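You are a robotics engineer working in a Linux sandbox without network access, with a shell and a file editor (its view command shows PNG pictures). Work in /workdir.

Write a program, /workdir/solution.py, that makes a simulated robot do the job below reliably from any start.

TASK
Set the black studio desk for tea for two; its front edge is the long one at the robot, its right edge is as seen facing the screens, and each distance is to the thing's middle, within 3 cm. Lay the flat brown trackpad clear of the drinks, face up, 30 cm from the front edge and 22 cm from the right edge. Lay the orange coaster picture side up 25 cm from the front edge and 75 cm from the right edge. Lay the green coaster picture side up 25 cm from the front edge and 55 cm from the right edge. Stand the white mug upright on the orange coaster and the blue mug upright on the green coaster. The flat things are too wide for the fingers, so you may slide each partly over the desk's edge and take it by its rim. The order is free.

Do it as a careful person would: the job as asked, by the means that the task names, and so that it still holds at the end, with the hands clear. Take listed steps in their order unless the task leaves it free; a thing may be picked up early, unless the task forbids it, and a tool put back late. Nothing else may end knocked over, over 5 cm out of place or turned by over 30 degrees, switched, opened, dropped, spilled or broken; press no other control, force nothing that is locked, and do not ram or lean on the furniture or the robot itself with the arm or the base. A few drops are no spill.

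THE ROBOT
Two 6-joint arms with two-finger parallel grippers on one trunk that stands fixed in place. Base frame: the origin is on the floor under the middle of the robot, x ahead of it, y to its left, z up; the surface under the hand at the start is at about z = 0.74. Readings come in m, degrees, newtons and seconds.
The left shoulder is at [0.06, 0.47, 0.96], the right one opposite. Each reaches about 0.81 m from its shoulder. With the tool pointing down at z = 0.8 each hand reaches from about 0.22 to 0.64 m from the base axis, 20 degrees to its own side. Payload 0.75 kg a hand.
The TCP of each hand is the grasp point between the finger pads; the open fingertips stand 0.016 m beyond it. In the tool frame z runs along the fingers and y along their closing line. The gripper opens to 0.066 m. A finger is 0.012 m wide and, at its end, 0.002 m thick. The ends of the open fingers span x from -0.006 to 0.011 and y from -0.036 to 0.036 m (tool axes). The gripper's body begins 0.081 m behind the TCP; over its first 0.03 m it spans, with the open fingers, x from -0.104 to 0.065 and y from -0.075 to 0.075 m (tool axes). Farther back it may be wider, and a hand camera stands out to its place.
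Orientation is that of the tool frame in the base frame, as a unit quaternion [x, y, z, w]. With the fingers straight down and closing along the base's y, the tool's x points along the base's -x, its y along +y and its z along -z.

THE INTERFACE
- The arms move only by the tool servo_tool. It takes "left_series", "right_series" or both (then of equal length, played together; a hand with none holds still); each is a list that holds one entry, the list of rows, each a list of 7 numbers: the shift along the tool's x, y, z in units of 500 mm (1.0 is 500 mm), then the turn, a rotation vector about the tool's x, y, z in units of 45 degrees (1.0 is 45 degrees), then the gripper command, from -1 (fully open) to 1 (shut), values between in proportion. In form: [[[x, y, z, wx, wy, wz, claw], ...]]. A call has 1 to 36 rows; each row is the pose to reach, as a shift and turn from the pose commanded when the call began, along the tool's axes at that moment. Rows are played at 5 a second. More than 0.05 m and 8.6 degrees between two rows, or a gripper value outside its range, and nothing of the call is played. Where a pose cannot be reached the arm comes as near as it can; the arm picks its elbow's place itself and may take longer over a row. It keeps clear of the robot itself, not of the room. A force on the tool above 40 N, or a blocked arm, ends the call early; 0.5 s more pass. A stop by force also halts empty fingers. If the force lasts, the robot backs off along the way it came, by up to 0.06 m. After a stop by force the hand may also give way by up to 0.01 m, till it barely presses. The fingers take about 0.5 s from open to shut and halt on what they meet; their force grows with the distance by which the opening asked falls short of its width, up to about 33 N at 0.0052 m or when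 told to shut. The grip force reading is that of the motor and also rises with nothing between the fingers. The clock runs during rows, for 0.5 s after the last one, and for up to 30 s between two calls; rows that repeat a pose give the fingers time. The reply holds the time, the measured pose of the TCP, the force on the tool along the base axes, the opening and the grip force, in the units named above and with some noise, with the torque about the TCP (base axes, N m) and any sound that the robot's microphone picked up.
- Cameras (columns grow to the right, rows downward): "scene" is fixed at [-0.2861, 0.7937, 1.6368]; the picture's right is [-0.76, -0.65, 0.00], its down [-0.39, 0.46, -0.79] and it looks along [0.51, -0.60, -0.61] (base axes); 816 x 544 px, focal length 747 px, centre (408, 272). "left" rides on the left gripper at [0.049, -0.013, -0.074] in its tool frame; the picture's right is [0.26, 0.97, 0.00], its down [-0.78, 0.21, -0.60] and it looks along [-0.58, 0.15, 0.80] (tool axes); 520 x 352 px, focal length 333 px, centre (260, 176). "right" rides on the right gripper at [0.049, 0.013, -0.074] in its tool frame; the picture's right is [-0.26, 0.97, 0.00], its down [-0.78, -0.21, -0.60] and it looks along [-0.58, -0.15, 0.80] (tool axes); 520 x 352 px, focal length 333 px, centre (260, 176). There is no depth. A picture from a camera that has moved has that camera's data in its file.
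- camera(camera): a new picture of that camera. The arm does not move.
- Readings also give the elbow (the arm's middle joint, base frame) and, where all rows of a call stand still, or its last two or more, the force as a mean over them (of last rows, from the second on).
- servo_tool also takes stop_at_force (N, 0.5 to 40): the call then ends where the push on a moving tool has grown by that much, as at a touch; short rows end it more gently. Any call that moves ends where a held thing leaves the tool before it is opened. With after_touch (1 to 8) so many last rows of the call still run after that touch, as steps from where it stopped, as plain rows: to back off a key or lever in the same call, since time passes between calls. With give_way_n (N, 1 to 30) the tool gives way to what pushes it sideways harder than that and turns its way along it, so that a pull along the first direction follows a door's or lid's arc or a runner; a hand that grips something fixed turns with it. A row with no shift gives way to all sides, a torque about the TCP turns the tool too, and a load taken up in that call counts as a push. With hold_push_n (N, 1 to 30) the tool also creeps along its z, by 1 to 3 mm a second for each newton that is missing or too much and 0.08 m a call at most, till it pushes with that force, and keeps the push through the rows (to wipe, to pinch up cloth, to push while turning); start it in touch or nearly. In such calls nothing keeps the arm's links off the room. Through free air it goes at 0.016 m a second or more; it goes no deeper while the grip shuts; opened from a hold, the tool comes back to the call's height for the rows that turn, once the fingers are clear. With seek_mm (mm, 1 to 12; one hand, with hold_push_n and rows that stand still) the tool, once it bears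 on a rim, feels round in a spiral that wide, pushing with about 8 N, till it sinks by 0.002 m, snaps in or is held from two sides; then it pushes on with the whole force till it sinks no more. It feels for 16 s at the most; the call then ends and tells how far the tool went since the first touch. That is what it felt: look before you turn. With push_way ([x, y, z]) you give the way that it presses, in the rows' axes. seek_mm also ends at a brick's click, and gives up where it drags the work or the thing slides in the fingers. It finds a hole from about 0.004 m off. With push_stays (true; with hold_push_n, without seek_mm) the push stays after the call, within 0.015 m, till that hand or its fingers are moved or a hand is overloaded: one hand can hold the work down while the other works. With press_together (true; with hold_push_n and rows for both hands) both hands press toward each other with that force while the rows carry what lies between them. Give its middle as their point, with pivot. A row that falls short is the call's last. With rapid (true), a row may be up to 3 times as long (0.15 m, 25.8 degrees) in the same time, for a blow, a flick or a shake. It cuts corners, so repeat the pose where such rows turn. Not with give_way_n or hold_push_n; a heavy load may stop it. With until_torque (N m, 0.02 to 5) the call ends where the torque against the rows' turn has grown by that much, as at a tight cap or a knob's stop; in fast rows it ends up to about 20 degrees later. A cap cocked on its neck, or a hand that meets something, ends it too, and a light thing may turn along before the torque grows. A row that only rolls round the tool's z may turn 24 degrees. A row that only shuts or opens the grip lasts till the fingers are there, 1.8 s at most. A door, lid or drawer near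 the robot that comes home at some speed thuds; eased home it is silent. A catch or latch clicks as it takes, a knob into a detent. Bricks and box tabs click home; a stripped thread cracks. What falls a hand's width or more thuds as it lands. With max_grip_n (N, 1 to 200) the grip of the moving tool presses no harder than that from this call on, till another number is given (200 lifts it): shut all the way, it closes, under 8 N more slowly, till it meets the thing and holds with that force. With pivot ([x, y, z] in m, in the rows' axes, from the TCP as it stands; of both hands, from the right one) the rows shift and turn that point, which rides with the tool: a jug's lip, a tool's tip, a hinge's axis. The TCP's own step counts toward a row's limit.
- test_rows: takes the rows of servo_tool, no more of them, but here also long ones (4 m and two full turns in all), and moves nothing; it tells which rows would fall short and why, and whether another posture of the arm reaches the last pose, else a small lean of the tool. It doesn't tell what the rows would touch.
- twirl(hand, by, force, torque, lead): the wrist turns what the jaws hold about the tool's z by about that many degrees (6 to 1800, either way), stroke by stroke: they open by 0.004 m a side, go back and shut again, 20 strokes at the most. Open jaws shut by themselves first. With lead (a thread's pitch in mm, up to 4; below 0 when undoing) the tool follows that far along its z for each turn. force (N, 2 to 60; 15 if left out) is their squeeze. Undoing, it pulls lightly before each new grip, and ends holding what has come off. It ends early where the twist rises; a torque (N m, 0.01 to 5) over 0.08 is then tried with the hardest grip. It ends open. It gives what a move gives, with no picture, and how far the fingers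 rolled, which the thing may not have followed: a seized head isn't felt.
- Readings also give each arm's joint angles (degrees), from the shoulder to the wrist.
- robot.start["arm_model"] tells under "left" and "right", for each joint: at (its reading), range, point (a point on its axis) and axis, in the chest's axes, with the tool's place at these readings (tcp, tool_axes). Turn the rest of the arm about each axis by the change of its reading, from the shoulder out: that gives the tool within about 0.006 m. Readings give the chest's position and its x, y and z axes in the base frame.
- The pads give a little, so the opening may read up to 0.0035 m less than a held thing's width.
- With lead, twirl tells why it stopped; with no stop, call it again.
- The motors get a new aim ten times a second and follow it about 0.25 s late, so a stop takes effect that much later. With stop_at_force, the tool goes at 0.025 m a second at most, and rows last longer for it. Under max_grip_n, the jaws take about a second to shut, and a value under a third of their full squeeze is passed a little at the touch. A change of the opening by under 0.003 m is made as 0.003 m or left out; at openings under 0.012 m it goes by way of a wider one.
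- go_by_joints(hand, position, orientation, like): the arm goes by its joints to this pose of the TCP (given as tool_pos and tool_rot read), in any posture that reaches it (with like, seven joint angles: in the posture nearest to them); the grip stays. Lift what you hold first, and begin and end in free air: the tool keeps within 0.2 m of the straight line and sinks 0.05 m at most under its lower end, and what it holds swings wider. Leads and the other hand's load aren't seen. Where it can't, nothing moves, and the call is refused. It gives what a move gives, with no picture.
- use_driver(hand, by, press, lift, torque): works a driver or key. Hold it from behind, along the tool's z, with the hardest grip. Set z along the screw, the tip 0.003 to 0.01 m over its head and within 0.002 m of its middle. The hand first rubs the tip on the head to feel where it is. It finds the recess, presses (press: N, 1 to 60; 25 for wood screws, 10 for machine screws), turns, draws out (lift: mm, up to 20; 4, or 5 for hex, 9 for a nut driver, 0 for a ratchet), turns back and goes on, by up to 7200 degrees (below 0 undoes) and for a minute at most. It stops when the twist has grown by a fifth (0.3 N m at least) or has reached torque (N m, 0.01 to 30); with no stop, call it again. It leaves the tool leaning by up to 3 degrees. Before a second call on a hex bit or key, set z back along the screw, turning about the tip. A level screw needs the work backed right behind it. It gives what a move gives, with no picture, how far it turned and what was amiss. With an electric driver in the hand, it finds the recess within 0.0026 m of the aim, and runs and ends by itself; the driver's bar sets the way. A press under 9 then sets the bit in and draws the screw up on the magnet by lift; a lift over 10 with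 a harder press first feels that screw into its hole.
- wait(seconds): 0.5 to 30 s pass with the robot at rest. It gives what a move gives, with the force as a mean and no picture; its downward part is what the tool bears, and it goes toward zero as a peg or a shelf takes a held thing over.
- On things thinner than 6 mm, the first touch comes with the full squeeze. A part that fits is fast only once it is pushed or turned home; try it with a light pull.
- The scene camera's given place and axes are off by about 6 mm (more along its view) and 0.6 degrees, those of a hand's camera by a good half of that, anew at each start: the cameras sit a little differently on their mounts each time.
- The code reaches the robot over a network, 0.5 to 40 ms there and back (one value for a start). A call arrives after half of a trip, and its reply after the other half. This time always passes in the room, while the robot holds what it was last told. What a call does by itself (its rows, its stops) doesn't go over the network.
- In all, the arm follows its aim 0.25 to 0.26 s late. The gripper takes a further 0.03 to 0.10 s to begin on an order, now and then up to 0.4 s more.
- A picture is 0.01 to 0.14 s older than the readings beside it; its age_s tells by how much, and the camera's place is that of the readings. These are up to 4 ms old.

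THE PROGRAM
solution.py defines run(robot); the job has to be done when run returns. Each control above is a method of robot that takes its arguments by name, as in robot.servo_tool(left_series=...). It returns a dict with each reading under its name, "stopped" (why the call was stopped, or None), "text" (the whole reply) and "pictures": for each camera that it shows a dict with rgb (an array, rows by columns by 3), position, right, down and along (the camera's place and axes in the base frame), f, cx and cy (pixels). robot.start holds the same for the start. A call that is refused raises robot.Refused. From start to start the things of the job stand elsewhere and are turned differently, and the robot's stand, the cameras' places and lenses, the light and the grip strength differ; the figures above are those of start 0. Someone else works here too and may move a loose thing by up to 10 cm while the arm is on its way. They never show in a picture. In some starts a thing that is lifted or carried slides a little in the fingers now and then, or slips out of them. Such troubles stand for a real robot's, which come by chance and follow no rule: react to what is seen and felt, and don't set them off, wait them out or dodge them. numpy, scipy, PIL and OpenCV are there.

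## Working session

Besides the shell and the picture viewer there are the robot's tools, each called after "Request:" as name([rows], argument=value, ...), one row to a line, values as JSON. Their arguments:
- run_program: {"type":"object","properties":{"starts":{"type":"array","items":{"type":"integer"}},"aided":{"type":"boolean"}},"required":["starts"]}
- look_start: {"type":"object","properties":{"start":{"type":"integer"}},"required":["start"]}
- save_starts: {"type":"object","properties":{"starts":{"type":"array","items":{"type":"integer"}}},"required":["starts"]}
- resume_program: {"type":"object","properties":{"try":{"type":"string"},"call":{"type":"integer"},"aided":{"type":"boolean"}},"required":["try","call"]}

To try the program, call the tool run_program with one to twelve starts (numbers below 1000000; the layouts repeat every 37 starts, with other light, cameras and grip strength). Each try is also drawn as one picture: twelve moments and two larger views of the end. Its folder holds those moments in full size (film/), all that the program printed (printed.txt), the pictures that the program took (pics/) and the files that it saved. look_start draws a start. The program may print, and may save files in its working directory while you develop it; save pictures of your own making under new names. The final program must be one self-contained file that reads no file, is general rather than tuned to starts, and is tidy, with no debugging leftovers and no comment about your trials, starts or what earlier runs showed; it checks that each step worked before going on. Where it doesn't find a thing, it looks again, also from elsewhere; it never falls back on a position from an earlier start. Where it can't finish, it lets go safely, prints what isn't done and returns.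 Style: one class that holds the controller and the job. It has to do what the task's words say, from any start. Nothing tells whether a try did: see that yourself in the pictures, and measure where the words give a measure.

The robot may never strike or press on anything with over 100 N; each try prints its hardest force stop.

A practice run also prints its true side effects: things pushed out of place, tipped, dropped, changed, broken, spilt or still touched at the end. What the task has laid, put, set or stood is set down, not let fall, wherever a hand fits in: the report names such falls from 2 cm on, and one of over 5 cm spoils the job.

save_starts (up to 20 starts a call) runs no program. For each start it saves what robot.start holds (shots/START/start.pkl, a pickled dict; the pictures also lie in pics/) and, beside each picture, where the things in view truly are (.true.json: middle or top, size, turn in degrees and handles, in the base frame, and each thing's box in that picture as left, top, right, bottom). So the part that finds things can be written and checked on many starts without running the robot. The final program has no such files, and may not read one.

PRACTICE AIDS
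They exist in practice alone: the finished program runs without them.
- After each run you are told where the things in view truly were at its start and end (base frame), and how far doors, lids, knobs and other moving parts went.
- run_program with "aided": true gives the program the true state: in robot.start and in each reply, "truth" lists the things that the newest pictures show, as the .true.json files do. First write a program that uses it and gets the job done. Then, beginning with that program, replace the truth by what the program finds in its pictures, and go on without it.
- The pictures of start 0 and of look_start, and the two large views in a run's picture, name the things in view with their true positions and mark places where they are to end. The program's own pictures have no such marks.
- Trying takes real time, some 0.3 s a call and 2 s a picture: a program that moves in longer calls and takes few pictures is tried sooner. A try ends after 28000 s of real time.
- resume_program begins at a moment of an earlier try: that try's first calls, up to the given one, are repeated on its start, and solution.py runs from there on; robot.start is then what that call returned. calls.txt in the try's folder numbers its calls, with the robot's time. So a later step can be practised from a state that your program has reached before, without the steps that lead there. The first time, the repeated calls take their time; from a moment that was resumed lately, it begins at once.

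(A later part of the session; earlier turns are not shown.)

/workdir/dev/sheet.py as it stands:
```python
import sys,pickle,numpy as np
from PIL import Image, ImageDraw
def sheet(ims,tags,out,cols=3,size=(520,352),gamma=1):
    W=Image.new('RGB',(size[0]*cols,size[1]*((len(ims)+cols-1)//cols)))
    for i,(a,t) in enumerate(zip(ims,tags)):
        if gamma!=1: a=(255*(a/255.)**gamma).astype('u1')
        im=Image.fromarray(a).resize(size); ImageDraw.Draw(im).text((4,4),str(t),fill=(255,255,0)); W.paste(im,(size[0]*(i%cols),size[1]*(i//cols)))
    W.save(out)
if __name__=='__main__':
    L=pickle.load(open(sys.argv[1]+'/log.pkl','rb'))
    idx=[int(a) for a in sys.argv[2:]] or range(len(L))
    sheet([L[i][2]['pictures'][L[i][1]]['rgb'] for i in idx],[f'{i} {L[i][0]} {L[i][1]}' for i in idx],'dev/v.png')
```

```bash
cd /workdir; sed -n 310,692p dev/main.py
```

```text
            ranges = [np.linalg.norm(self.place(thing)[:2] - view.eye[:2]) for thing in (mug, name) if thing in THINGS]
            if name not in COASTER_OF or name not in self.known or ranges[0] < ranges[1]:
                self.blank(mask, self.mug_hull(view, mug), 4)
        return mask

    def normals(self, view, shape):
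        pixels = self.project(view, shape.rim)
        course = unit(self.project(view, shape.rim + 1e-3 * shape.course) - pixels)
        return pixels, np.stack([course[..., 1], -course[..., 0]], -1)

    def mean_seen(self, view, values, mask, points):
        pixels = self.project(view, points)
        seen = self.pick(mask, pixels)
        return (self.pick(values, pixels) * seen).sum(-1) / (seen.sum(-1) + 0.5), seen.mean(-1)

    def colour_fit(self, view, like, mask, shape):
        inside, share = self.mean_seen(view, like, mask, shape.inside)
        return inside - self.mean_seen(view, like, mask, shape.beside)[0], share

    # ---------------------------------------------------------------- finding things

    @staticmethod
    def in_range(view, places):
        return np.linalg.norm(places[..., :2] - view.eye[:2], axis=-1) < 1.3 * (view.eye[2] - DESK_Z) + 0.03

    def candidates(self, view, name, like, mask):
        """The few places at which the thing's outline and colour fit the picture best."""
        if name in self.known:
            low, high = self.place(name)[:2] - 0.14, self.place(name)[:2] + 0.14
        else:
            low, high = (0.2, -0.65), (0.74, 0.7)
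        spots = np.stack(np.meshgrid(*(np.arange(a, b, 0.008) for a, b in zip(low, high)), 0), -1).reshape(-1, 3)
        colour, share = self.mean_seen(view, like, mask, self.shape(name, spots, view.eye).inside)
        colour *= (share > 0.1) & self.in_range(view, spots)
        spots = spots[(colour > 0.25) & (colour > 0.6 * colour.max())]
        if not len(spots):
            return []
        edges = self.edge_layers(view, EDGE_FLOOR[name])

        def score(places):
            shape = self.shape(name, places, view.eye)
            pixels, normal = self.normals(view, shape)
            layer = np.rint(np.arctan2(normal[..., 1], normal[..., 0]) * 12 / np.pi).astype(int) % 12
            outline = ((self.pick(edges, pixels, layer) - 0.35) * self.pick(mask, pixels)).mean(-1)
            contrast, seen = self.colour_fit(view, like, mask, shape)
            return outline + 0.5 * (contrast - 0.2) * seen

        period = {"trackpad": 180}.get(name, 90 if name in FLATS else 1)
        turns = np.radians(np.arange(0, period, 9))
        places = (spots[:, None] + turns[:, None] * (0, 0, 1)).reshape(-1, 3)
        scores = np.concatenate([score(part) for part in np.array_split(places, 1 + len(places) // 3000)])
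        nudges = np.stack(np.meshgrid(*[np.linspace(-1, 1, 5)] * 3), -1).reshape(-1, 3) * (0.005, 0.005, 0.08)
        found = []
        while len(found) < 3 and scores.max() > 0:
            best = places[scores.argmax()]
            found.append((best + nudges)[score(best + nudges).argmax()])
            scores[np.linalg.norm(places[:, :2] - best[:2], axis=1) < 0.02] = 0
        return found

    @staticmethod
    def snap(view, pixels, normal, reach):
        """How many times `normal` the strongest edge lies from each pixel, and its strength."""
        steps = np.arange(-reach - 0.5, reach + 0.6, 0.25)
        profile = 0
        for aside in (-1.5, 0, 1.5):
            line = (pixels + aside * normal[:, ::-1] * (1, -1))[:, None] + steps[:, None] * normal[:, None]
            profile = profile + cv2.remap(view.image, line.astype(np.float32), None, cv2.INTER_LINEAR) / 3
        slope = np.sqrt(np.square(profile[:, 4:] - profile[:, :-4]).mean(-1) / np.square(normal).sum(-1, keepdims=True))
        best = (slope * np.exp(-0.3 * (steps[2:-2] / reach) ** 2)).argmax(1)
        peak = (best > 0) & (best < slope.shape[1] - 1)
        return steps[2:-2][best], slope[np.arange(len(best)), best] * peak

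    def fit(self, view, name, guess, like, mask):
        """Fits the thing's outline and the camera's errors to the picture's edges, from a guess on."""
        self.reset("sighting", guess, (0.05, 0.05, 0.5))
        prior = np.linalg.inv(self.cov + 1e-12 * np.eye(STATE_SIZE))
        state = self.state.copy()
        for reach in (7, 6, 4, 3, 2.5, 2.5):
            self.aim_view(view, state)
            place = state[SLOT["sighting"]]
            shape = self.shape(name, place[None], view.eye)
            rim = shape.rim[0]
            local = (rim - view.eye) @ view.axes.T
            depth = np.maximum(local[:, 2:], 0.005)
            grain = np.clip(0.27 / depth, 1, 3)
            pixels, normal = (a[0] for a in self.normals(view, shape))
            offset, strength = self.snap(view, pixels, normal * grain, reach)
            seen = self.pick(mask, pixels) > 0
            used = seen & (strength > EDGE_FLOOR[name])
            pull = view.focal / depth / grain * np.c_[normal, -(normal * local[:, :2] / depth).sum(1)] @ view.axes
            rows = np.zeros((len(rim), STATE_SIZE))
            rows[:, SLOT["picture"]] = np.c_[np.cross(pull, rim - view.pivot), -pull]
            rows[:, SLOT[view.hand]] = rows[:, SLOT["picture"]] @ view.effects
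            spin = np.cross(rim - (*place[:2], 0), pull)[:, 2] * (name in FLATS)
            rows[:, SLOT["sighting"]] = np.c_[pull[:, :2], spin]
            step, noise = np.zeros(STATE_SIZE), 2.0 if name in FLATS else 4.0
            for _ in range(3):
                weight = used / (1 + (2 * (offset - rows @ step) / reach) ** 2) / noise ** 2
                information = prior + rows.T * weight @ rows
                step = np.linalg.solve(information, rows.T @ (weight * offset) + prior @ (self.state - state))
            state += step
        support = (used & (np.abs(offset - rows @ step) < 1.5)).sum()
        contrast, share = np.ravel(self.colour_fit(view, like, mask, shape))
        change = state - self.state
        self.aim_view(view, self.state)
        return SimpleNamespace(state=state, cov=np.linalg.inv(information), support=support, seen=seen.sum(),
                               contrast=contrast, share=share, strain=change @ prior @ change)

    def sight(self, view, name):
        """Looks for the thing in the view. Returns "there", "moved" or None (not made out)."""
        like, mask = self.likeness(view, name), self.unhidden(view, name)
        guesses = self.candidates(view, name, like, mask)
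        if name in self.known and self.in_range(view, self.place(name)):
            guesses.insert(0, self.place(name))
        fits = [self.fit(view, name, guess, like, mask) for guess in guesses]
        fits = [fit for fit in fits if fit.support >= max(14, 0.62 * fit.seen) and fit.strain < 25
                and (fit.contrast > 0.2 or fit.share < 0.15)]
        if not fits:
            return None
        best = max(fits, key=lambda fit: 2 * fit.support - fit.seen - 0.3 * fit.strain + 3 * (fit is fits[0]))
        old, new = SLOT[name], SLOT["sighting"]
        rows = np.zeros((3, STATE_SIZE))
        rows[:, old], rows[:, new] = -np.eye(3), np.eye(3)
        period = np.pi if name == "trackpad" else np.pi / 2
        best.state[new.stop - 1] -= period * np.round((rows @ best.state)[2] / period)
        shift, slack = rows @ best.state, np.array([0.0025, 0.0025, 0.03 if name in FLATS else 9])
        same = name in self.known and shift @ np.linalg.solve(rows @ best.cov @ rows.T + np.diag(slack ** 2), shift) < 14
        if not same and (best.support < max(28, 0.75 * best.seen) or best.contrast < 0.3
                         or np.linalg.eigvalsh(best.cov[new, new][:2, :2]).max() > 0.03 ** 2):
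            return None
        self.state, self.cov = best.state, best.cov
        if same:
            self.condition(rows, slack / 5)
        order = np.arange(STATE_SIZE)
        order[old], order[new] = np.arange(STATE_SIZE)[new], np.arange(STATE_SIZE)[old]
        self.state, self.cov = self.state[order], self.cov[np.ix_(order, order)]
        self.known.add(name)
        self.aim_view(view, self.state)
        if name in COASTER_OF:
            self.handle_votes[name] = same * self.handle_votes[name] + self.handle_evidence(view, name, like, mask)
        return "there" if same else "moved"

    def handle_evidence(self, view, mug, like, mask):
        """For each bearing: above zero where a handle is seen there, below where it is seen not to be."""
        place, arc = self.place(mug), np.radians(np.linspace(-70, 70, 7))
        loop = np.c_[0.045 + 0.026 * np.cos(arc), 0 * arc, 0.052 + 0.026 * np.sin(arc)]
        pixels = self.project(view, turned(loop, HANDLE_BEARINGS[:, None]) + (*place[:2], self.foot(mug, place)))
        mask = mask.copy()
        self.blank(mask, self.mug_hull(view, mug), 2)
        return ((self.pick(cv2.dilate(like, np.ones((5, 5))), pixels) - 0.6) * self.pick(mask, pixels)).sum(1)

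    def study(self, hand, picture):
        """Takes in what the picture tells. Returns the view, with what was made out of each thing."""
        view = self.make_view(hand, picture)
        self.reset("picture", 0, [np.radians(0.3)] * 3 + [0.0012] * 3)
        view.verdicts = {name: self.sight(view, name) for name in reversed(THINGS)}
        view.bare = self.unhidden(view, "floor")
        for flat in self.known & set(FLATS):
            self.blank(view.bare, self.project(view, self.shape(flat, self.place(flat)[None], view.eye).rim[0]), 5)
        return view

    def look(self, hand, pose=None):
        if pose is not None:
            self.travel(hand, pose)
        return self.study(hand, self.robot.camera(camera=hand)["pictures"][hand])

    def viewpoints(self, target, name=None, hand=None):
        """Poses from which to see the target, the handiest first and each unlike those before."""
        options = []
        others = {thing: self.place(thing) for thing in self.known - {name}}
        mugs = np.array([others[mug][:2] for mug in COASTER_OF if mug in others and COASTER_OF[mug] != name])
        blocks = self.blocks(others)
        for side in HANDS:
            bearing = self.bearing(side, target)
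            for yaw in bearing + np.arange(-90, 91, 15):
                for lean in (-15, -5, 5, 15, 25):
                    axes = tool_axes(yaw, lean)
                    seat = axes @ self.camera_seat[side]
                    ray = axes @ (0.005, 0, 0) - seat
                    eye = target + ray * (VIEW_Z + seat[2] - target[2]) / ray[2]
                    pose = np.r_[eye - seat, yaw, lean]
                    cost = self.strain(side, pose) + abs(lean + 5) / 20 + abs(yaw) / 90 + 2 * (hand not in (None, side))
                    if cost < np.inf and pose[0] > 0.23 and self.gap(self.hand_points(pose, WIDE), blocks) > 0.03:
                        near = target[:2] + 0.25 * (eye - target)[:2]
                        hidden = len(mugs) and np.linalg.norm(mugs - near, axis=1).min() < 0.1
                        options.append((cost + 3 * hidden, side, pose))
        chosen = []
        for _, side, pose in sorted(options, key=lambda option: option[0]):
            if all(side != other or abs(pose[3] - taken[3]) > 40 for other, taken in chosen):
                chosen.append((side, pose))
        return chosen

    def find(self, name, hand=None):
        """Looks at the thing where it was last, from several sides if need be, then all over the desk."""
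        if name in self.known:
            target = np.r_[self.place(name)[:2], DESK_Z + MUG_HEIGHT / 2 * (name in COASTER_OF)]
            for side, pose in self.viewpoints(target, name, hand)[:3]:
                verdict = self.look(side, pose).verdicts[name]
                if verdict:
                    return verdict
            self.known.remove(name)
            spots = sorted(self.spots(0.15), key=lambda spot: np.linalg.norm(spot - target[:2]))
        else:
            spots = self.spots(0.15)
        for spot in spots:
            for side, pose in self.viewpoints(np.r_[spot, DESK_Z + 0.02])[:1]:
                if self.look(side, pose).verdicts[name]:
                    return "moved"
        return None

    # ---------------------------------------------------------------- the desk

    def edge_scores(self, view, axis, lines, along):
        """How much each line (x or y constant, by `axis`) in the desk's plane looks like the desk's edge."""
        self.aim_view(view, self.state, own_error=False)
        points = np.full((len(lines), len(along), 3), DESK_Z)
        points[..., axis], points[..., 1 - axis] = lines[:, None], along
        pixels = self.project(view, points).astype(np.float32)
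        seen = self.pick(view.bare, pixels).astype(np.float32)
        strip, floor = (cv2.blur(cv2.remap(image, pixels, None, cv2.INTER_LINEAR), (3, 1))
                        for image in (view.image, self.likeness(view, "floor")))
        slope = ramp(np.sqrt(np.square(np.gradient(strip, axis=0)).mean(-1)), 0.03, 0.2)
        floor_beyond = cv2.filter2D(floor * seen, -1, np.repeat(np.float32([0.1, 0, -0.1]), [10, 1, 10])[:, None])
        return ((slope - 0.2 + floor_beyond) * seen).sum(1)

    def locate_desk(self):
        """Finds the desk's front right corner in the survey's views. Returns how clearly."""
        corner, margins = [], []
        for axis, lines in enumerate((np.arange(0.17, 0.45, 0.002), np.arange(-0.85, -0.35, 0.002))):
            along = corner[0] + np.arange(0.02, 0.33, 0.004) if axis else np.arange(-0.48, 0.3, 0.004)
            scores = sum(self.edge_scores(view, axis, lines, along) for view in self.desk_views)
            scores = np.convolve(scores, (0.1, 0.2, 0.4, 0.2, 0.1), "same")
            corner.append(lines[scores.argmax()])
            margins.append(scores.max() - max(scores[np.abs(lines - corner[-1]) > 0.022].max(), 0))
        self.corner = np.array(corner)
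        return min(margins)

    def survey(self):
        """Looks over the desk with both hands. Returns whether its edges were made out."""
        self.desk_views += [self.study(hand, self.robot.start["pictures"][hand]) for hand in HANDS]
        for hand in ("left", "right"):
            self.desk_views += [self.look(hand, pose) for pose in SURVEY[hand]]
        for front, right, yaw in ((0.16, 0.3, -90), (0.08, 0.28, -55), (0.2, 0.28, -70), (0.05, 0.3, -90)):
            spot = self.corner + (front, right) if self.locate_desk() > 8 else (0.28 + front, right - 0.55)
            self.desk_views.append(self.look("right", (*spot, 0.97, yaw, -12)))
            if self.locate_desk() > 45:
                return True
        return self.locate_desk() > 20

    def spots(self, spacing):
        """A grid over the free part of the desk."""
        return [self.corner + (front, right)
                for right in np.arange(0.19, 1.12, spacing) for front in np.arange(0.36, 0.05, -spacing)[::-1]]

    # ---------------------------------------------------------------- planning

    def bearing(self, hand, spot):
        x, y = spot[:2] - self.shoulder[hand][:2]
        return np.degrees(np.arctan2(y, x))

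    def strain(self, hand, pose):
        """A cost for how near the pose is to the arm's limits; infinite beyond them."""
        joints = self.posture(hand, pose[:3], tool_axes(*pose[3:]))
        if not (0.26 < joints.stretch < 0.58 and 15 < joints.bend < 112):
            return np.inf
        return 1.5 * ramp(joints.stretch, 0.545, 0.58) ** 2 + ramp(joints.bend, 28, 15) + ramp(joints.bend, 100, 112)

    def hand_points(self, pose, opening):
        corners = np.vstack(self.fingers(opening))
        return np.vstack([corners, (corners + np.roll(corners, 4, 0)) / 2, BODY]) @ tool_axes(*pose[3:]).T + pose[:3]

    def handle_bearings(self, mug):
        votes = self.handle_votes[mug]
        return HANDLE_BEARINGS[votes >= votes.max() - 1]

    def handle_blocks(self, mug, spot):
        return [(*(spot[:2] + 0.062 * way), 0, 0, 0, 0.015, DESK_Z + MUG_HEIGHT)
                for way in heading(self.handle_bearings(mug))]

    def blocks(self, places, handles=True):
        """What is in the way, as rounded boxes: x, y, turn, half length, half width, rounding, top."""
        boxes = [(PLATFORM_FRONT - 0.5, 0, 0, 0.5, 1, 0, PLATFORM_TOP)]
        for near, far, right, left, top in GEAR.values():
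            middle = self.corner + ((near + far) / 2, (right + left) / 2)
            boxes.append((*middle, 0, (far - near) / 2, (left - right) / 2, 0, top))
        for name, place in places.items():
            if name in FLATS:
                boxes.append((*place, *FLATS[name][:2], 0, DESK_Z + FLATS[name][2]))
            else:
                boxes.append((*place[:2], 0, 0, 0, MUG_RADIUS, DESK_Z + MUG_HEIGHT + 0.006))
                boxes += self.handle_blocks(name, place) * handles
        return np.array(boxes)

    @staticmethod
    def gap(points, boxes):
        """The least distance from the points to the boxes; below zero inside one."""
        beyond = np.abs(turned(points[:, None, :2] - boxes[:, :2], -boxes[:, 2])) - boxes[:, 3:5]
        aside = np.linalg.norm(np.maximum(beyond, 0), axis=-1) + np.minimum(beyond.max(-1), 0) - boxes[:, 5]
        return np.maximum(aside, points[:, None, 2] - boxes[:, 6]).min()

    def way_is_free(self, name, goal, places):
        """Whether the thing itself can go straight to the goal."""
        start = places[name]
        others = {thing: place for thing, place in places.items() if thing != name}
        if name in FLATS:
            outline = self.shape(name, start[None], None).rim[0] * (1, 1, 0) + (0, 0, DESK_Z - 0.05)
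            on_way = at_goal = self.blocks(others, handles=False)
        else:
            rim = np.vstack([MUG_RADIUS * heading(HANDLE_BEARINGS), 0.077 * heading(self.handle_bearings(name))])
            outline = np.c_[start[:2] + rim, np.full(len(rim), DESK_Z - 0.05)]
            outline[len(HANDLE_BEARINGS):, 2] = DESK_Z + 0.025
            on_way = self.blocks({thing: place for thing, place in others.items() if thing in COASTER_OF})
            at_goal = self.blocks({thing: place for thing, place in others.items()
                                   if thing != COASTER_OF[name] or np.linalg.norm(place[:2] - goal) > 0.02})
        shift = np.r_[goal - start[:2], 0]
        gaps = [self.gap(outline + part * shift, on_way) for part in np.linspace(0, 1, 12)]
        return (gaps[0] > -0.012 and min(gaps) > min(0.008, gaps[0] - 0.002)
                and self.gap(outline + shift, at_goal) > 0.006)

    def grip_pose(self, plan, spot, part=0.0):
        """The tool's pose while it has the thing at the spot, with that part of the way behind it."""
        lean = plan.leans[0] + part * (plan.leans[1] - plan.leans[0])
        if plan.name in FLATS:
            height = DESK_Z + FLATS[plan.name][2]
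            touch = (np.clip(0.0025 + lean / 600, -0.006, 0.011), 0, 0.016)
        else:
            height = self.foot(plan.name, spot) + MUG_HEIGHT - PINCH_DEPTH / 2
            touch = (0.0025, 0, 0.016 - PINCH_DEPTH / 2 / np.cos(np.radians(lean)))
        return np.r_[np.r_[spot[:2] + plan.offset, height] - tool_axes(plan.yaw, lean) @ touch, plan.yaw, lean]

    def grips(self, name, start, goal):
        """The ways to take the thing that an arm reaches at both ends, each with a first cost."""
        for hand in HANDS:
            bearing = (self.bearing(hand, start) + self.bearing(hand, goal)) / 2
            for yaw in bearing + np.arange(-90, 91, 15):
                if name in FLATS:
                    inward = -heading(np.radians(bearing))
                    offsets = [0 * inward, 0.02 * inward]
                else:
                    offsets = [side * MUG_WALL * heading(np.radians(yaw + 90)) for side in (-1, 1)]
                for offset in offsets:
                    plan = SimpleNamespace(name=name, goal=goal, hand=hand, yaw=yaw, offset=offset)
                    costs = {}
                    for lean in range(0, 56, 5):
                        plan.leans = (lean, lean)
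                        ends = [self.grip_pose(plan, spot) for spot in (start, goal)]
                        costs[lean] = [(lean / 30) ** 2 + max(self.strain(hand, pose), self.strain(hand, above(pose)))
                                       for pose in ends]
                    if name in FLATS:
                        best = [min(costs, key=lambda lean: costs[lean][end]) for end in (0, 1)]
                        choices = {tuple(best), (best[0], min(best[1] + 10, 55))}
                    else:
                        choices = {(lean, lean) for lean in sorted(costs, key=lambda lean: sum(costs[lean]))[:3]}
                    for leans in choices:
                        cost = (costs[leans[0]][0] + costs[leans[1]][1] + abs(yaw - bearing) / 120
                                + 25 * np.linalg.norm(offset) * (name in FLATS))
                        if cost < np.inf:
                            yield SimpleNamespace(**{**vars(plan), "leans": leans, "cost": cost})

    def plan(self, name, goal, places):
        """The best way to take the thing straight to the goal, or None."""
        if not self.way_is_free(name, goal, places):
            return None
        start = places[name][:2]
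        blocks = self.blocks({mug: place for mug, place in places.items() if mug != name and mug in COASTER_OF})
        best = None
        for plan in sorted(self.grips(name, start, goal), key=lambda plan: plan.cost):
            if best and plan.cost > best.cost:
                break
            poses = [self.grip_pose(plan, start + part * (goal - start), part) for part in np.linspace(0, 1, 6)]
            points = [self.hand_points(pose, PRESS if name in FLATS else PINCH) for pose in poses]
            gap = self.gap(np.vstack([*points, self.hand_points(poses[0], WIDE) + (0, 0, HOVER)]), blocks)
            if name in FLATS:
                gap = min(gap, np.vstack([p[-len(BODY):] for p in points])[:, 2].min() - DESK_Z - 0.008)
                tips = points[0][points[0][:, 2] < DESK_Z + 0.016]
                gap = min(gap, tips[:, 0].min() - self.corner[0] + 0.002)
            else:
                own = np.array([(*start, 0, 0, 0, MUG_RADIUS, self.foot(name, start) + MUG_HEIGHT)])
                gap = min(gap, self.gap(points[0][-len(BODY):], own),
                          self.gap(points[0], np.array(self.handle_blocks(name, start))))
            plan.cost += 3 * ramp(gap, 0.03, 0.008) ** 2
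            plan.gap = gap
            if gap > 0.008 and max(self.strain(plan.hand, pose) for pose in poses) < np.inf:
```

```bash
cd /workdir; cat dev/wrap.py; cat dev/rp.py; cat dev/tp.py
```

```text
# ======== development wrapper
import pickle, sys, time
np.set_printoptions(suppress=True, linewidth=220, precision=1)
class Dev(TeaSetter):
    def __init__(s, robot):
        s.f = open('trace.txt', 'w'); s.L = []; s.T = {}; s.tc = None; s.quiet = False
        super().__init__(robot); s.tr(robot.start)
    def p(s, *a): print(*a, file=s.f, flush=True)
    def tr(s, r):
        for t in r.get('truth', []):
            if 'desk' in t['name']: s.tc = np.array([t['top'][0]-.355, t['top'][1]-.64])
        for t in r.get('truth', []):
            if t['name'] in ('trackpad', 'printed coaster', 'mug') and s.tc is not None:
                c = np.array(t['centre'][:2]); a = np.radians(t['yaw']); v = c[1]-s.tc[1]
                if t['name'] == 'mug': n = 'white mug' if v > .66 else 'blue mug'; c = c-.019*heading(a)
                elif t['name'] == 'trackpad': n = 'trackpad'
                else: n = 'orange coaster' if v > .63 else 'green coaster'
                s.T[n] = (c, t['yaw'], t['tilt'], t['foot_top_z'][0])
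    def look(s, hand, pose=None):
        if pose is not None:
            s.quiet = True; s.travel(hand, pose); s.quiet = False
        r = s.robot.camera(camera=hand); s.tr(r)
        r['mem'] = pickle.dumps((s.state, s.cov, s.known, s.desk_colours, s.corner))
        v = s.study(hand, r['pictures'][hand]); s.L.append((f'{s.pose(hand)[3:].round()}', hand, {**{k: x for k, x in s.reading.items() if k != 'pictures'}, **r}))
        line = f'look {len(s.L)-1} t{s.reading["clock"]:.0f} {hand[0]} {(s.pose(hand)*[1e3,1e3,1e3,1,1]).round().astype(int)}'
        for n, x in v.verdicts.items():
            if x: line += f' | {n[:3]} {x[0]} {s.info[n]}' + (str(((s.place(n)[:2]-s.T[n][0])*1e3).round().astype(int)) if n in s.T else '')
            elif s.info.get(n): line += f' | ({n[:3]} {s.info[n]})'
        s.p(line); return v
    info = {}
    def fit(s, *a):
        f = super().fit(*a); s.fits.append(f); return f
    def sight(s, view, name):
        s.fits = []; r = super().sight(view, name)
        b = max(s.fits, key=lambda f: 2*f.support-f.seen) if s.fits else None
        s.info[name] = f'{b.support}/{b.seen} c{b.contrast:.1f} s{b.strain:.0f} ' if b and (r or (b.support > 13 and name in s.known)) else ''
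        return r
    cur = None
    def move(s, hand, pose=None, **k):
        ok = super().move(hand, pose, **k); R = s.reading; s.tr(R)
        if (s.cur and not s.quiet) or not ok:
            t = s.T.get(s.cur)
            s.p(f'   mv {hand[0]}', {a: b for a, b in k.items() if a in ('opening', 'push')} or '', (s.pose(hand)*[1e3,1e3,1e3,1,1]).round().astype(int), 'lack', None if pose is None else ((pose-s.pose(hand))[:3]*1e3).round().astype(int),
                'F', np.round(R[hand+'_wrist_force']).astype(int), 'w', R[hand+'_grip_width'], 'q', np.round(R[hand+'_joint angles'])[3:].astype(int), (t[0]*1e3).round().astype(int) if t else '', t[1:] if t else '', R['stopped'] or '')
        return ok
    def do(s, plan, f):
        s.p(f'PLAN {plan.name} {plan.hand} yaw {plan.yaw:.0f} leans {plan.leans} off {plan.offset*1e3} cost {plan.cost:.1f} from {s.place(plan.name)[:2]*1e3} to {plan.goal*1e3} corner {s.corner*1e3} true {s.tc}' + (f' handle {np.degrees(s.handle_bearings(plan.name))}' if plan.name in COASTER_OF else ''))
        s.cur = plan.name; f(plan); s.rise(plan.hand); s.cur = None
    def slide(s, plan): s.do(plan, super().slide)
    def carry(s, plan): s.do(plan, super().carry)
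def run(robot):
    d = Dev(robot)
    try: d.run()
    finally:
        pickle.dump(d.L, open('log.pkl', 'wb')); d.p('END', d.reading['clock'], d.corner, d.tries, time.process_time())
"""replay: rp.py RUN idx:name ..."""
import sys,pickle,numpy as np,cv2
sys.path.insert(0,'dev')
from types import SimpleNamespace
import main as S,warnings; warnings.simplefilter('ignore')
from sheet import sheet
def replay(run,want,ims,tags):
    L=pickle.load(open(f'runs/{run}/log.pkl','rb')); s=int(run.split('start')[1])%37
    st=pickle.load(open(f'shots/{s}/start.pkl','rb'))
    class R(S.TeaSetter):
        def fit(s,view,name,guess,like,mask):
            f=super().fit(view,name,guess,like,mask); s.fits.append(f); return f
        def sight(s,view,name):
            s.fits=[]; r=super().sight(view,name)
            if (s.i,name[0]) in want:
                im=s.rgb.copy(); mask=s.unhidden(view,name); im[mask==0]//=2; tag=f'{run[4:]} {s.i} {name} {r}'
                if s.fits:
                    f=max(s.fits,key=lambda f:2*f.support-f.seen); s.aim_view(view,f.state)
                    sh=s.shape(name,f.state[S.SLOT['sighting']][None],view.eye); px,n=(a[0] for a in s.normals(view,sh)); d=((sh.rim[0]-view.eye)@view.axes[2])[:,None]; gr=np.clip(.27/d,1,3); off,stg=s.snap(view,px,n*gr,2.5); o2,s2=s.snap(view,px,n*gr,4); mm=np.where((s2>.08)&(s.pick(mask,px)>0),o2*gr[:,0]*d[:,0]/.333*np.sign(((px-px.mean(0))*n).sum(1)),np.nan); tag+=' '+str([round(float(np.nanmedian(x)),1) for x in np.split(mm,[20,32,44])])+' z%.0f'%((view.eye[2]-view.read_eye[2])*1e3)
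                    for q,o,g in zip(px,off,stg): cv2.circle(im,tuple(np.clip(q,-99,999).round().astype(int)),1,(0,255,0) if g>S.EDGE_FLOOR[name] and abs(o)<1.5 else (255,0,0),-1)
                    tag+=f' {f.support}/{f.seen} c{f.contrast:.2f}'; s.aim_view(view,s.state)
                ims.append(im); tags.append(tag)
            return r
    c=R(SimpleNamespace(start=st))
    for i,(tag,cam,r) in enumerate(L[:max(i for i,_ in want)+1]):
        if 'mem' in r: c.state,c.cov,c.known,c.desk_colours,c.corner=pickle.loads(r['mem'])
        if 'mem' in r and i not in [j for j,_ in want]: continue
        c.i=i; c.reading=r; c.rgb=r['pictures'][cam]['rgb']; c.study(cam,r['pictures'][cam])
if __name__=='__main__':
    ims=[];tags=[]
    for a in sys.argv[1:]:
        run,*w=a.split(','); replay(run,[(int(x[:-1]),x[-1]) for x in w],ims,tags)
    sheet(ims,tags,'dev/v.png',cols=3); print(*tags,sep='\n')
import sys,pickle,json,time,numpy as np
sys.path.insert(0,'dev')
from types import SimpleNamespace
import main as S
np.set_printoptions(suppress=True,linewidth=200,precision=3)
def layout(s):
    T=[]
    for c in('scene','left','right'): T+=json.load(open(f'shots/{s}/pics/000_{c}.true.json'))['things']
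    d=[t for t in T if 'desk' in t['name']][0]['top']; corner=np.array([d[0]-.355,d[1]-.64]); out={}
    for t in T:
        if t['name'] in('trackpad','printed coaster','mug'):
            c=np.array(t['centre'][:2]);a=np.radians(t['yaw']);v=c[1]-corner[1]
            if t['name']=='mug': out['white mug' if v>.65 else 'blue mug']=np.r_[c-.019*S.heading(a),a]
            elif t['name']=='trackpad': out['trackpad']=np.r_[c,a]
            else: out['orange coaster' if v>.63 else 'green coaster']=np.r_[c,a]
    return corner,out
def sim(s,edit=None):
    st=pickle.load(open(f'shots/{s}/start.pkl','rb')); corner,T=layout(s)
    c=S.TeaSetter(SimpleNamespace(start=st)); c.corner=corner; c.locate_desk=lambda:99
    if edit: edit(c,T)
    for n,p in T.items():
        c.reset(n,p,[.001]*3); c.known.add(n)
        if n in S.COASTER_OF: c.handle_votes[n]=-np.abs((S.HANDLE_BEARINGS-p[2]+np.pi)%(2*np.pi)-np.pi)*4
    out=[]
    for k in range(12):
        p=c.next_plan()
        if not p: break
        vp=c.viewpoints(np.r_[c.place(p.name)[:2],.76],p.name,p.hand)
        aside=np.linalg.norm(p.goal-c.goal(p.name))>.001
        out.append(f"{p.name[0]}{'*' if aside else ''}{p.hand[0].upper()} {p.yaw:.0f} {p.leans[0]}/{p.leans[1]} g{p.gap*1e3:.0f} c{p.cost:.1f}"+('' if vp and vp[0][0]==p.hand else ' v!'))
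        c.state[S.SLOT[p.name]][:2]=p.goal
    return out,[n for n in T if not c.is_done(n)],len(T)
if __name__=='__main__':
    for s in range(37):
        t=time.time(); out,left,n=sim(s); print(s,' | '.join(out),left or '',n if n<5 else '','%.0fs'%(time.time()-t))
```

```bash
cd /workdir; grep -E "PLAN|look|END" runs/009_start1/trace.txt | cut -c1-210 | head -90
```

```text
look 0 t5 l [ 359  360 1016   -1   -4] | whi m 38/41 c0.8 s1 [-9 -2]
look 1 t10 l [ 321  245 1007  -93   -4] | blu t 22/23 c1.0 s1 [-15 -16] | gre m 58/64 c0.6 s2 [-8 -6] | ora m 64/64 c0.8 s0 [-4 -5]
look 2 t14 l [ 279   98 1000    0  -15] | gre t 34/38 c0.5 s0 [-6 -4] | ora t 64/64 c0.8 s1 [-2 -3]
look 3 t19 r [ 276 -228 1000    2  -14] | blu t 44/47 c0.7 s0 [-5 -7] | tra t 58/58 c0.9 s2 [-8 -5]
look 4 t23 r [ 330 -218  982   70   -5] | gre t 32/33 c0.5 s0 [-2 -1] | ora t 48/48 c0.7 s0 [0 1] | tra t 31/31 c0.8 s0 [-8 -4]
look 5 t29 r [ 330 -201  992  -90    0] | tra t 35/35 c0.8 s0 [-8 -4]
look 6 t31 r [ 403 -251  980  -90  -12] | tra t 55/55 c0.7 s1 [-5 -2]
look 7 t38 l [274 124 943  -1  -5] | gre t 23/24 c0.7 s0 [0 2] | ora t 64/64 c0.8 s0 [2 2]
PLAN orange coaster left yaw -39 leans (0, 0) off [-0.  0.] cost 0.0 from [363.2 152.5] to [496. 198.] corner [ 246. -552.] true [ 0.2 -0.6]
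look 8 t43 l [369 147 793 -39   0] | ora m 32/32 c0.8 s0 [ 3 -3]
look 9 t48 l [327 150 942   7  -5] | gre t 20/20 c0.6 s0 [0 2] | ora m 64/64 c0.9 s0 [1 1]
PLAN orange coaster left yaw -34 leans (0, 0) off [-0.  0.] cost 0.0 from [421.4 210.5] to [496. 198.] corner [ 246. -552.] true [ 0.2 -0.6]
look 10 t52 l [426 205 793 -34   0] | ora t 33/33 c0.8 s0 [3 0]
look 11 t66 l [403 168 925  -2  -5] | ora t 64/64 c0.9 s0 [4 0]
PLAN orange coaster left yaw -32 leans (0, 0) off [-0.  0.] cost 0.0 from [482.7 203. ] to [496. 198.] corner [ 246. -552.] true [ 0.2 -0.6]
look 12 t71 l [490 198 790 -32   0] | ora t 33/33 c0.8 s0 [5 0]
look 13 t84 l [404 168 927  -2  -5] | ora t 64/64 c0.8 s0 [ 4 -1]
PLAN orange coaster left yaw -32 leans (0, 0) off [-0.  0.] cost 0.0 from [482.4 204.4] to [496. 196.] corner [ 246. -554.] true [ 0.2 -0.6]
look 14 t88 l [490 203 794 -32   0] | ora t 35/35 c0.8 s0 [ 5 -1]
look 15 t101 l [406 169 925  -2  -5] | ora t 64/64 c0.8 s0 [ 6 -2]
look 16 t107 r [232 -21 941  31  -5] | gre t 64/64 c0.6 s1 [ 3 -2] | ora t 64/64 c0.9 s0 [ 6 -3] | tra t 18/18 c0.9 s0 [ 0 -4]
PLAN green coaster right yaw 39 leans (5, 30) off [-0. -0.] cost 1.3 from [323.5  -2.9] to [500.  -4.] corner [ 250. -554.] true [ 0.2 -0.6]
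look 17 t111 r [334   8 794  39   5] | gre t 26/26 c0.6 s0 [ 3 -2]
look 18 t128 r [366 -44 934  32   5] | gre t 64/64 c0.6 s1 [ 2 -6]
PLAN green coaster right yaw 47 leans (25, 25) off [-13.6 -14.6] cost 2.0 from [487.9  -6.2] to [500.  -4.] corner [ 250. -554.] true [ 0.2 -0.6]
look 19 t133 r [481 -13 796  47  25] | gre t 34/34 c0.5 s0 [ 3 -5]
look 20 t150 r [366 -42 925  32   5] | gre t 64/64 c0.6 s1 [ 2 -6]
look 21 t156 l [477 460 941   3  -5] | whi t 59/64 c0.8 s0 [ 8 -3]
look 22 t159 l [395 180 947  -2  -5] | ora t 64/64 c0.8 s0 [ 6 -3]
PLAN orange coaster left yaw -32 leans (0, 0) off [-0.  0.] cost 0.0 from [483.6 202.4] to [500. 196.] corner [ 250. -554.] true [ 0.2 -0.6]
look 23 t163 l [492 199 795 -32   0] | ora t 34/34 c0.8 s0 [ 6 -3]
look 24 t176 l [407 166 927  -2  -5] | ora t 64/64 c0.8 s0 [ 5 -3]
look 25 t180 l [477 462 949   3  -5] | whi t 57/64 c0.8 s0 [ 8 -3]
PLAN white mug left yaw -15 leans (5, 5) off [ 9.3 35.3] cost 0.4 from [545.9 492.1] to [487.2 202. ] corner [ 250. -554.] true [ 0.2 -0.6] handle [270.]
look 26 t183 l [560 526 883 -15   5] | whi t 16/19 c-0.1 s0 [ 9 -2]
look 27 t218 l [424 182 943  -2  -5] | whi t 43/64 c0.8 s0 [ 6 -3] | ora t 38/38 c0.8 s0 [ 5 -2]
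look 28 t224 r [ 487 -196  940   30   -5] | blu t 54/64 c0.8 s0 [ 1 -6]
PLAN blue mug right yaw 68 leans (25, 25) off [-33.9  13.6] cost 1.7 from [ 554.6 -189.7] to [488.7 -13.1] corner [ 248. -554.] true [ 0.2 -0.6] handle [ 90. 100.]
look 29 t229 r [ 521 -174  879   68   25] | (blu 14/25 c-0.2 s0 ) | gre t 41/42 c0.5 s1 [ 1 -5]
look 30 t235 r [ 487 -201  960   29   -5] | blu t 58/64 c0.8 s0 [ 1 -6] | gre t 18/20 c0.7 s0 [ 1 -5]
look 31 t238 r [346 -19 937  17   5] | gre t 64/64 c0.6 s0 [ 1 -6]
PLAN green coaster right yaw 47 leans (25, 30) off [-0. -0.] cost 2.1 from [488.6 -13. ] to [500.  -4.] corner [ 250. -554.] true [ 0.2 -0.6]
look 32 t244 r [490 -10 790  47  25] | gre t 31/31 c0.6 s1 [ 1 -6]
look 33 t261 r [368 -41 925  32   5] | gre t 64/64 c0.6 s0 [ 2 -5]
PLAN green coaster right yaw 47 leans (25, 30) off [-0. -0.] cost 2.0 from [483.  -14.4] to [500.  -2.] corner [ 250. -552.] true [ 0.2 -0.6]
look 34 t265 r [487  -8 801  47  25] | gre t 32/32 c0.6 s0 [ 3 -5]
look 35 t279 r [366 -40 925  32   5] | gre t 64/64 c0.6 s0 [ 2 -5]
look 36 t282 r [ 479 -202  950   30   -5] | blu t 63/64 c0.8 s0 [ 2 -6]
PLAN blue mug right yaw 68 leans (25, 25) off [-33.9  13.4] cost 1.7 from [ 555.2 -189.6] to [485.4  -9.3] corner [ 250. -552.] true [ 0.2 -0.6] handle [ 90. 100.]
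look 37 t288 r [ 521 -174  878   68   25] | gre t 42/42 c0.5 s1 [ 2 -5]
look 38 t320 r [385 -41 934  32   5] | blu t 62/64 c0.8 s0 [ 1 -5] | (gre 17/20 c0.5 s0 )
look 39 t323 r [ 283 -242  954    2   -5] | tra t 57/57 c0.9 s0 [ 1 -4]
PLAN trackpad right yaw 84 leans (0, 0) off [-0. -0.] cost 0.5 from [ 372.8 -273.6] to [ 550. -332.] corner [ 250. -552.] true [ 0.2 -0.6]
look 40 t330 r [ 371 -272  788   84    0] | tra t 24/24 c0.7 s0 [ 1 -3]
look 41 t351 r [ 465 -298  928    1   -5] | tra t 50/50 c0.9 s2 [ 2 -8]
look 42 t352 r [ 456 -301  940    1   -5] | tra t 54/54 c0.9 s2 [ 3 -8]
look 43 t355 r [382 -42 953  32   5] | blu t 61/64 c0.8 s0 [ 1 -5] | (gre 22/24 c0.6 s0 )
look 44 t357 r [346 -13 941  17   5] | blu t 61/64 c0.8 s0 [ 1 -5] | (gre 26/30 c0.5 s0 )
look 45 t363 l [348  39 939 -33   5] | blu t 59/64 c0.8 s0 [ 0 -3] | whi t 18/18 c1.0 s0 [ 6 -5] | gre m 42/43 c0.6 s0 [ 3 -2] | ora t 24/28 c0.8 s0 [ 29 117]
look 46 t365 l [396 166 926  -2  -5] | whi t 48/64 c0.8 s0 [ 6 -5] | gre t 39/39 c0.8 s0 [ 3 -1] | ora t 39/40 c0.8 s0 [ 29 117]
look 47 t367 l [422 178 954  -2  -5] | whi t 46/64 c0.8 s0 [ 5 -5] | gre t 25/25 c0.7 s0 [ 3 -1] | ora t 37/38 c0.8 s0 [ 29 118]
look 48 t375 r [384 -39 944  33   5] | blu t 55/64 c0.8 s0 [ 1 -3] | gre t 22/24 c0.5 s0 [ 2 -1]
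PLAN blue mug right yaw 71 leans (25, 25) off [-34.5  11.9] cost 1.8 from [485.7  -4.5] to [ 570. -122.] corner [ 250. -552.] true [ 0.2 -0.6] handle [ 90. 100.]
look 49 t381 r [454  11 883  71  25] | blu t 17/20 c-0.2 s0 [ 1 -3] | whi t 49/60 c0.9 s0 [ 4 -5] | gre t 16/20 c0.5 s0 [ 2 -3] | ora t 19/19 c0.8 s0 [ 27 117]
look 50 t413 r [ 465 -129  938   20    5] | blu t 57/64 c0.8 s0 [ 4 -5] | tra t 26/28 c0.9 s1 [ 1 -8]
look 51 t416 r [353 -13 962  54   5] | blu t 22/25 c0.6 s0 [ 3 -6] | whi t 59/64 c0.7 s0 [ 4 -5] | gre t 64/64 c0.6 s0 [ 2 -3] | ora t 38/39 c0.8 s0 [ 27 116]
PLAN green coaster right yaw 35 leans (35, 25) off [-12.8 -15.4] cost 3.9 from [459.1  76. ] to [500.  -2.] corner [ 250. -552.] true [ 0.2 -0.6]
look 52 t421 r [448  67 798  35  35] | gre t 38/38 c0.6 s0 [ 2 -3]
look 53 t438 r [372 -41 941  32   5] | gre t 64/64 c0.6 s0 [ 2 -5]
look 54 t440 r [ 465 -126  955   20    5] | blu t 61/64 c0.8 s0 [ 3 -6] | gre t 27/27 c0.5 s0 [ 3 -6] | tra t 24/24 c0.9 s0 [ 0 -8]
PLAN blue mug right yaw 70 leans (25, 25) off [-34.4  12.3] cost 1.7 from [ 574.3 -118.4] to [491.7 -19.2] corner [ 250. -552.] true [ 0.2 -0.6] handle [ 90. 100.]
look 55 t445 r [ 543 -101  883   70   25] | blu t 17/20 c-0.2 s0 [ 3 -5] | gre t 21/23 c0.6 s0 [ 2 -7]
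look 56 t476 r [389 -49 936  32   5] | blu t 55/64 c0.8 s0 [ 3 -4] | gre t 36/36 c0.5 s0 [ 1 -7]
PLAN blue mug right yaw 65 leans (25, 25) off [-33.2  15.3] cost 1.6 from [492.5 -14.7] to [370. -42.] corner [ 250. -552.] true [ 0.2 -0.6] handle [ 90. 100.]
look 57 t481 r [463   7 891  65  25] | blu t 17/20 c-0.2 s0 [ 3 -3] | whi t 34/40 c0.8 s0 [ 4 -7] | ora t 20/20 c0.9 s0 [ 1 -8]
look 58 t514 r [301 -28 955   9  -5] | blu t 61/64 c0.7 s0 [ 2 -3] | gre t 47/47 c0.6 s0 [ 0 -6]
PLAN blue mug right yaw 65 leans (20, 20) off [-33.1  15.3] cost 1.5 from [368.4 -42.3] to [490.5 -19.4] corner [ 250. -552.] true [ 0.2 -0.6] handle [ 90. 100.]
look 59 t520 r [336 -24 885  65  20] | blu t 18/23 c-0.2 s0 [ 2 -3] | gre t 26/28 c0.5 s0 [ 0 -7]
look 60 t547 r [395 -42 928  32   5] | blu t 58/64 c0.8 s0 [ 1 -5] | gre t 36/36 c0.5 s0 [-1 -7]
look 61 t550 r [ 450 -299  936    1   -5] | tra t 50/50 c0.9 s2 [ 0 -8]
look 62 t553 r [387 -48 958  32   5] | blu t 56/64 c0.8 s0 [ 1 -5] | gre t 35/35 c0.5 s0 [-1 -7]
look 63 t554 r [353 -22 945  16   5] | blu t 59/64 c0.7 s0 [ 1 -5] | gre t 39/41 c0.5 s0 [-1 -7]
look 64 t560 l [391 175 939  -3  -5] | whi t 51/64 c0.8 s0 [ 3 -8] | ora t 39/39 c0.8 s0 [ 2 -8]
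look 65 t561 l [423 174 942  -2  -5] | whi t 50/64 c0.8 s0 [ 3 -8] | ora t 38/38 c0.8 s0 [ 2 -7]
END 564.5 [ 0.2 -0.6] {'trackpad': 1, 'orange coaster': 4, 'green coaster': 5, 'white mug': 1, 'blue mug': 5} 40.28842957
```

```bash
cd /workdir; awk '/^PLAN/{n++} n>=2 && n<=6' runs/009_start1/trace.txt | grep -v "^look" | cut -c1-170
```

```text
PLAN orange coaster left yaw -34 leans (0, 0) off [-0.  0.] cost 0.0 from [421.4 210.5] to [496. 198.] corner [ 246. -552.] true [ 0.2 -0.6]
   mv l  [420 208 919 -34   0] lack [  4   1 -14] F [-12   8  -1] w 0.066 q [89  2 72  2] [420 210] (-59.0, 0, 0.74) 
   mv l  [427 205 794 -34   0] lack [-4  5 -4] F [ 3 -3  6] w 0.066 q [94  2 53  2] [420 210] (-59.0, 0, 0.74) 
   mv l {'opening': 0.033} [426 205 791 -34   0] lack None F [ 4 -3  4] w 0.0331 q [95  2 52  2] [420 210] (-59.0, 0, 0.74) 
   mv l  [427 211 769 -34   0] lack [-2 -2  1] F [ 1 -1  6] w 0.0331 q [95  2 50  1] [420 210] (-59.0, 0, 0.74) 
   mv l {'push': 8} [429 210 767 -34   0] lack None F [ 0 -2 13] w 0.0331 q [95  3 49  1] [421 209] (-59.0, 0, 0.74) 
   mv l {'push': 8} [498 196 767 -34   0] lack [ 4  1 -1] F [-17   8  12] w 0.0331 q [75  3 60 -2] [490 196] (-59.0, 0, 0.74) 
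   mv l  [496 198 767 -34   0] lack [-10   1   0] F [ 18 -11  10] w 0.0331 q [77  3 57 -2] [488 197] (-59.0, 0, 0.74) 
   mv l  [480 208 884 -34   0] lack [ 15 -11  31] F [-2  0 -9] w 0.0331 q [73  3 76 -2] [479 203] (-59.0, 0, 0.74) 
   mv l  [500 196 935 -33   0] lack [ -4   1 -20] F [-21  13  -5] w 0.0331 q [62  3 85 -2] [479 203] (-59.0, 0, 0.74) 
   mv l {'opening': 0.066} [500 196 935 -33   0] lack None F [-11   6   0] w 0.066 q [62  3 85 -2] [479 203] (-59.0, 0, 0.74) 
PLAN orange coaster left yaw -32 leans (0, 0) off [-0.  0.] cost 0.0 from [482.7 203. ] to [496. 198.] corner [ 246. -552.] true [ 0.2 -0.6]
   mv l  [481 201 919 -32   0] lack [  3   1 -14] F [-18  10  -2] w 0.066 q [70  3 80  1] [479 203] (-59.0, 0, 0.74) 
   mv l  [490 198 791 -32   0] lack [-6  4 -1] F [ 2 -1  5] w 0.066 q [77  3 61  0] [479 203] (-59.0, 0, 0.74) 
   mv l {'opening': 0.033} [490 198 789 -32   0] lack None F [-2  1  4] w 0.0331 q [77  3 61  0] [479 203] (-59.0, 0, 0.74) 
   mv l  [486 202 771 -32   0] lack [ 0 -1 -1] F [ 4 -4  4] w 0.0331 q [79  3 58  0] [479 203] (-59.0, 0, 0.74) 
   mv l {'push': 10} [488 202 767 -32   0] lack None F [-11   6  13] w 0.0331 q [79  3 57  0] [481 202] (-59.0, 0, 0.74) 
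   mv l {'push': 10} [497 197 767 -32   0] lack [3 0 0] F [-18  10  14] w 0.0331 q [75  3 59  0] [490 197] (-59.0, 0, 0.74) 
   mv l  [494 199 767 -32   0] lack [-8  2  0] F [ 18 -11  11] w 0.0331 q [78  3 56  0] [487 199] (-59.0, 0, 0.74) 
   mv l  [479 210 881 -32   0] lack [ 15 -11  34] F [-2  1 -9] w 0.0331 q [74  2 76  0] [478 205] (-60.0, 0, 0.74) 
   mv l  [498 198 934 -32   0] lack [ -4   1 -19] F [-21  13  -4] w 0.0331 q [63  2 84  0] [478 205] (-60.0, 0, 0.74) 
   mv l {'opening': 0.066} [498 198 934 -32   0] lack None F [-6  3  1] w 0.066 q [63  2 84  0] [478 205] (-60.0, 0, 0.74) 
PLAN orange coaster left yaw -32 leans (0, 0) off [-0.  0.] cost 0.0 from [482.4 204.4] to [496. 196.] corner [ 246. -554.] true [ 0.2 -0.6]
   mv l  [480 202 917 -32   0] lack [  4   1 -12] F [-17  10  -1] w 0.066 q [71  3 79  1] [478 205] (-60.0, 0, 0.74) 
   mv l  [490 203 794 -32   0] lack [-6  1 -4] F [ 2 -2  6] w 0.066 q [78  3 62  0] [478 205] (-60.0, 0, 0.74) 
   mv l {'opening': 0.033} [491 203 793 -32   0] lack None F [ 5 -3  5] w 0.0331 q [78  3 61  0] [478 205] (-60.0, 0, 0.74) 
   mv l  [487 204 772 -32   0] lack [-2 -1 -2] F [ 3 -2  5] w 0.0331 q [79  3 58  0] [478 205] (-60.0, 0, 0.74) 
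   mv l {'push': 12} [489 203 766 -32   0] lack None F [-4  4 14] w 0.0331 q [79  3 56  0] [480 204] (-60.0, 0, 0.74) 
   mv l {'push': 12} [500 196 766 -32   0] lack [ 2 -1  0] F [-19  13  18] w 0.0331 q [75  3 59  0] [490 197] (-60.0, 0, 0.74) 
   mv l  [498 197 766 -32   0] lack [-8  5  0] F [ 20 -11  11] w 0.0331 q [77  3 56  0] [489 198] (-60.0, 0, 0.74) 
   mv l  [482 207 881 -32   0] lack [ 16 -10  34] F [-2  1 -8] w 0.0331 q [73  3 77  0] [478 205] (-60.0, 0, 0.74) 
   mv l  [500 197 935 -32   0] lack [ -2   0 -20] F [-21  12  -4] w 0.0331 q [62  3 85  0] [478 205] (-60.0, 0, 0.74) 
   mv l {'opening': 0.066} [500 197 935 -32   0] lack None F [-12   6  -1] w 0.066 q [62  3 85  0] [478 205] (-60.0, 0, 0.74) 
PLAN green coaster right yaw 39 leans (5, 30) off [-0. -0.] cost 1.3 from [323.5  -2.9] to [500.  -4.] corner [ 250. -554.] true [ 0.2 -0.6]
   mv r  [330   4 907  39   5] lack [ 1 -1 -2] F [-12 -20  -2] w 0.066 q [64  1 72 27] [321  -1] (38.0, 0, 0.74) 
   mv r  [334   8 794  39   5] lack [-3 -5 -3] F [2 6 6] w 0.066 q [71  0 55 28] [321  -1] (38.0, 0, 0.74) 
   mv r {'opening': 0.033} [334   8 793  39   5] lack None F [1 3 4] w 0.0331 q [71  0 55 28] [321  -1] (38.0, 0, 0.74) 
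   mv r  [331   4 770  39   5] lack [0 0 1] F [3 6 5] w 0.0331 q [73  0 52 28] [321  -1] (38.0, 0, 0.74) 
   mv r {'push': 8} [332   5 765  39   5] lack None F [-5 -8 12] w 0.0331 q [73  0 50 28] [322   1] (39.0, 0, 0.74) 
   mv r {'push': 8} [497   2 766  39  30] lack [ 6 -2  2] F [-16 -14  12] w 0.0331 q [67 -7 27 21] [491   6] (39.0, 0, 0.74) 
   mv r {'push': 8} [503   2 766  39  30] lack [ 0 -3  0] F [-16 -17  12] w 0.0331 q [66 -6 27 20] [497   7] (39.0, 0, 0.74) 
   mv r  [502   1 766  39  30] lack [-11   2   0] F [17 18  6] w 0.0331 q [68 -8 25 22] [496   6] (38.0, 0, 0.74) 
   mv r  [487  -5 872  39  30] lack [15  7 43] F [-3 -3 -8] w 0.0331 q [66 -4 42 18] [486   0] (39.0, 0, 0.74) 
   mv r  [501   2 930  39  30] lack [  1  -1 -15] F [-14 -15  -6] w 0.0331 q [56 -3 51 16] [486   0] (39.0, 0, 0.74) 
   mv r {'opening': 0.066} [501   2 931  39  30] lack None F [-11 -13  -4] w 0.066 q [55 -3 51 16] [486   0] (39.0, 0, 0.74) 
PLAN green coaster right yaw 47 leans (25, 25) off [-13.6 -14.6] cost 2.0 from [487.9  -6.2] to [500.  -4.] corner [ 250. -554.] true [ 0.2 -0.6]
   mv r  [472 -19 922  47  25] lack [  4   0 -17] F [-16 -17   0] w 0.066 q [65  2 50  5] [486   0] (39.0, 0, 0.74) 
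   mv r  [481 -12 797  47  25] lack [-5 -6 -4] F [2 3 4] w 0.066 q [70  3 34  4] [486   0] (39.0, 0, 0.74) 
   mv r {'opening': 0.033} [480 -13 795  47  25] lack None F [0 2 4] w 0.0331 q [70  3 34  4] [486   0] (39.0, 0, 0.74) 
   mv r  [477 -17 773  47  25] lack [ 0 -1  0] F [4 6 5] w 0.0331 q [72  3 30  4] [486   0] (39.0, 0, 0.74) 
   mv r {'push': 10} [480 -15 764  47  25] lack None F [-7 -8 14] w 0.0331 q [72  3 28  4] [489   3] (39.0, 0, 0.74) 
   mv r {'push': 10} [487  -9 764  47  25] lack [ 3 -5  0] F [-17 -14  14] w 0.0331 q [69  4 30  4] [496   9] (39.0, 0, 0.74) 
   mv r {'push': 10} [487  -9 764  47  25] lack [ 3 -4  0] F [-14 -12  14] w 0.0331 q [68  4 30  3] [496   9] (39.0, 0, 0.74) 
   mv r {'push': 10} [488  -9 764  47  25] lack [ 3 -4  0] F [-15  -8  14] w 0.0329 q [68  4 30  2] [497   9] (39.0, 0, 0.74) 
   mv r {'push': 10} [491 -11 764  47  25] lack [ 0 -2  0] F [-5  1 14] w 0.0329 q [68  5 30  2] [500   7] (39.0, 0, 0.74) 
   mv r  [490 -14 764  47  25] lack [-11   1   0] F [17 17  9] w 0.0329 q [71  4 27  2] [498   4] (39.0, 0, 0.74) 
   mv r  [476 -27 867  48  25] lack [14 14 48] F [-2 -3 -8] w 0.0331 q [69  4 45  3] [488  -7] (39.0, 0, 0.74) 
   mv r  [493 -12 940  47  25] lack [ -3  -1 -25] F [-17 -21  -4] w 0.0331 q [55  3 57  4] [488  -7] (39.0, 0, 0.74) 
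   mv r {'opening': 0.066} [493 -12 940  47  25] lack None F [-5 -5  2] w 0.066 q [55  3 57  4] [488  -7] (39.0, 0, 0.74) 
```

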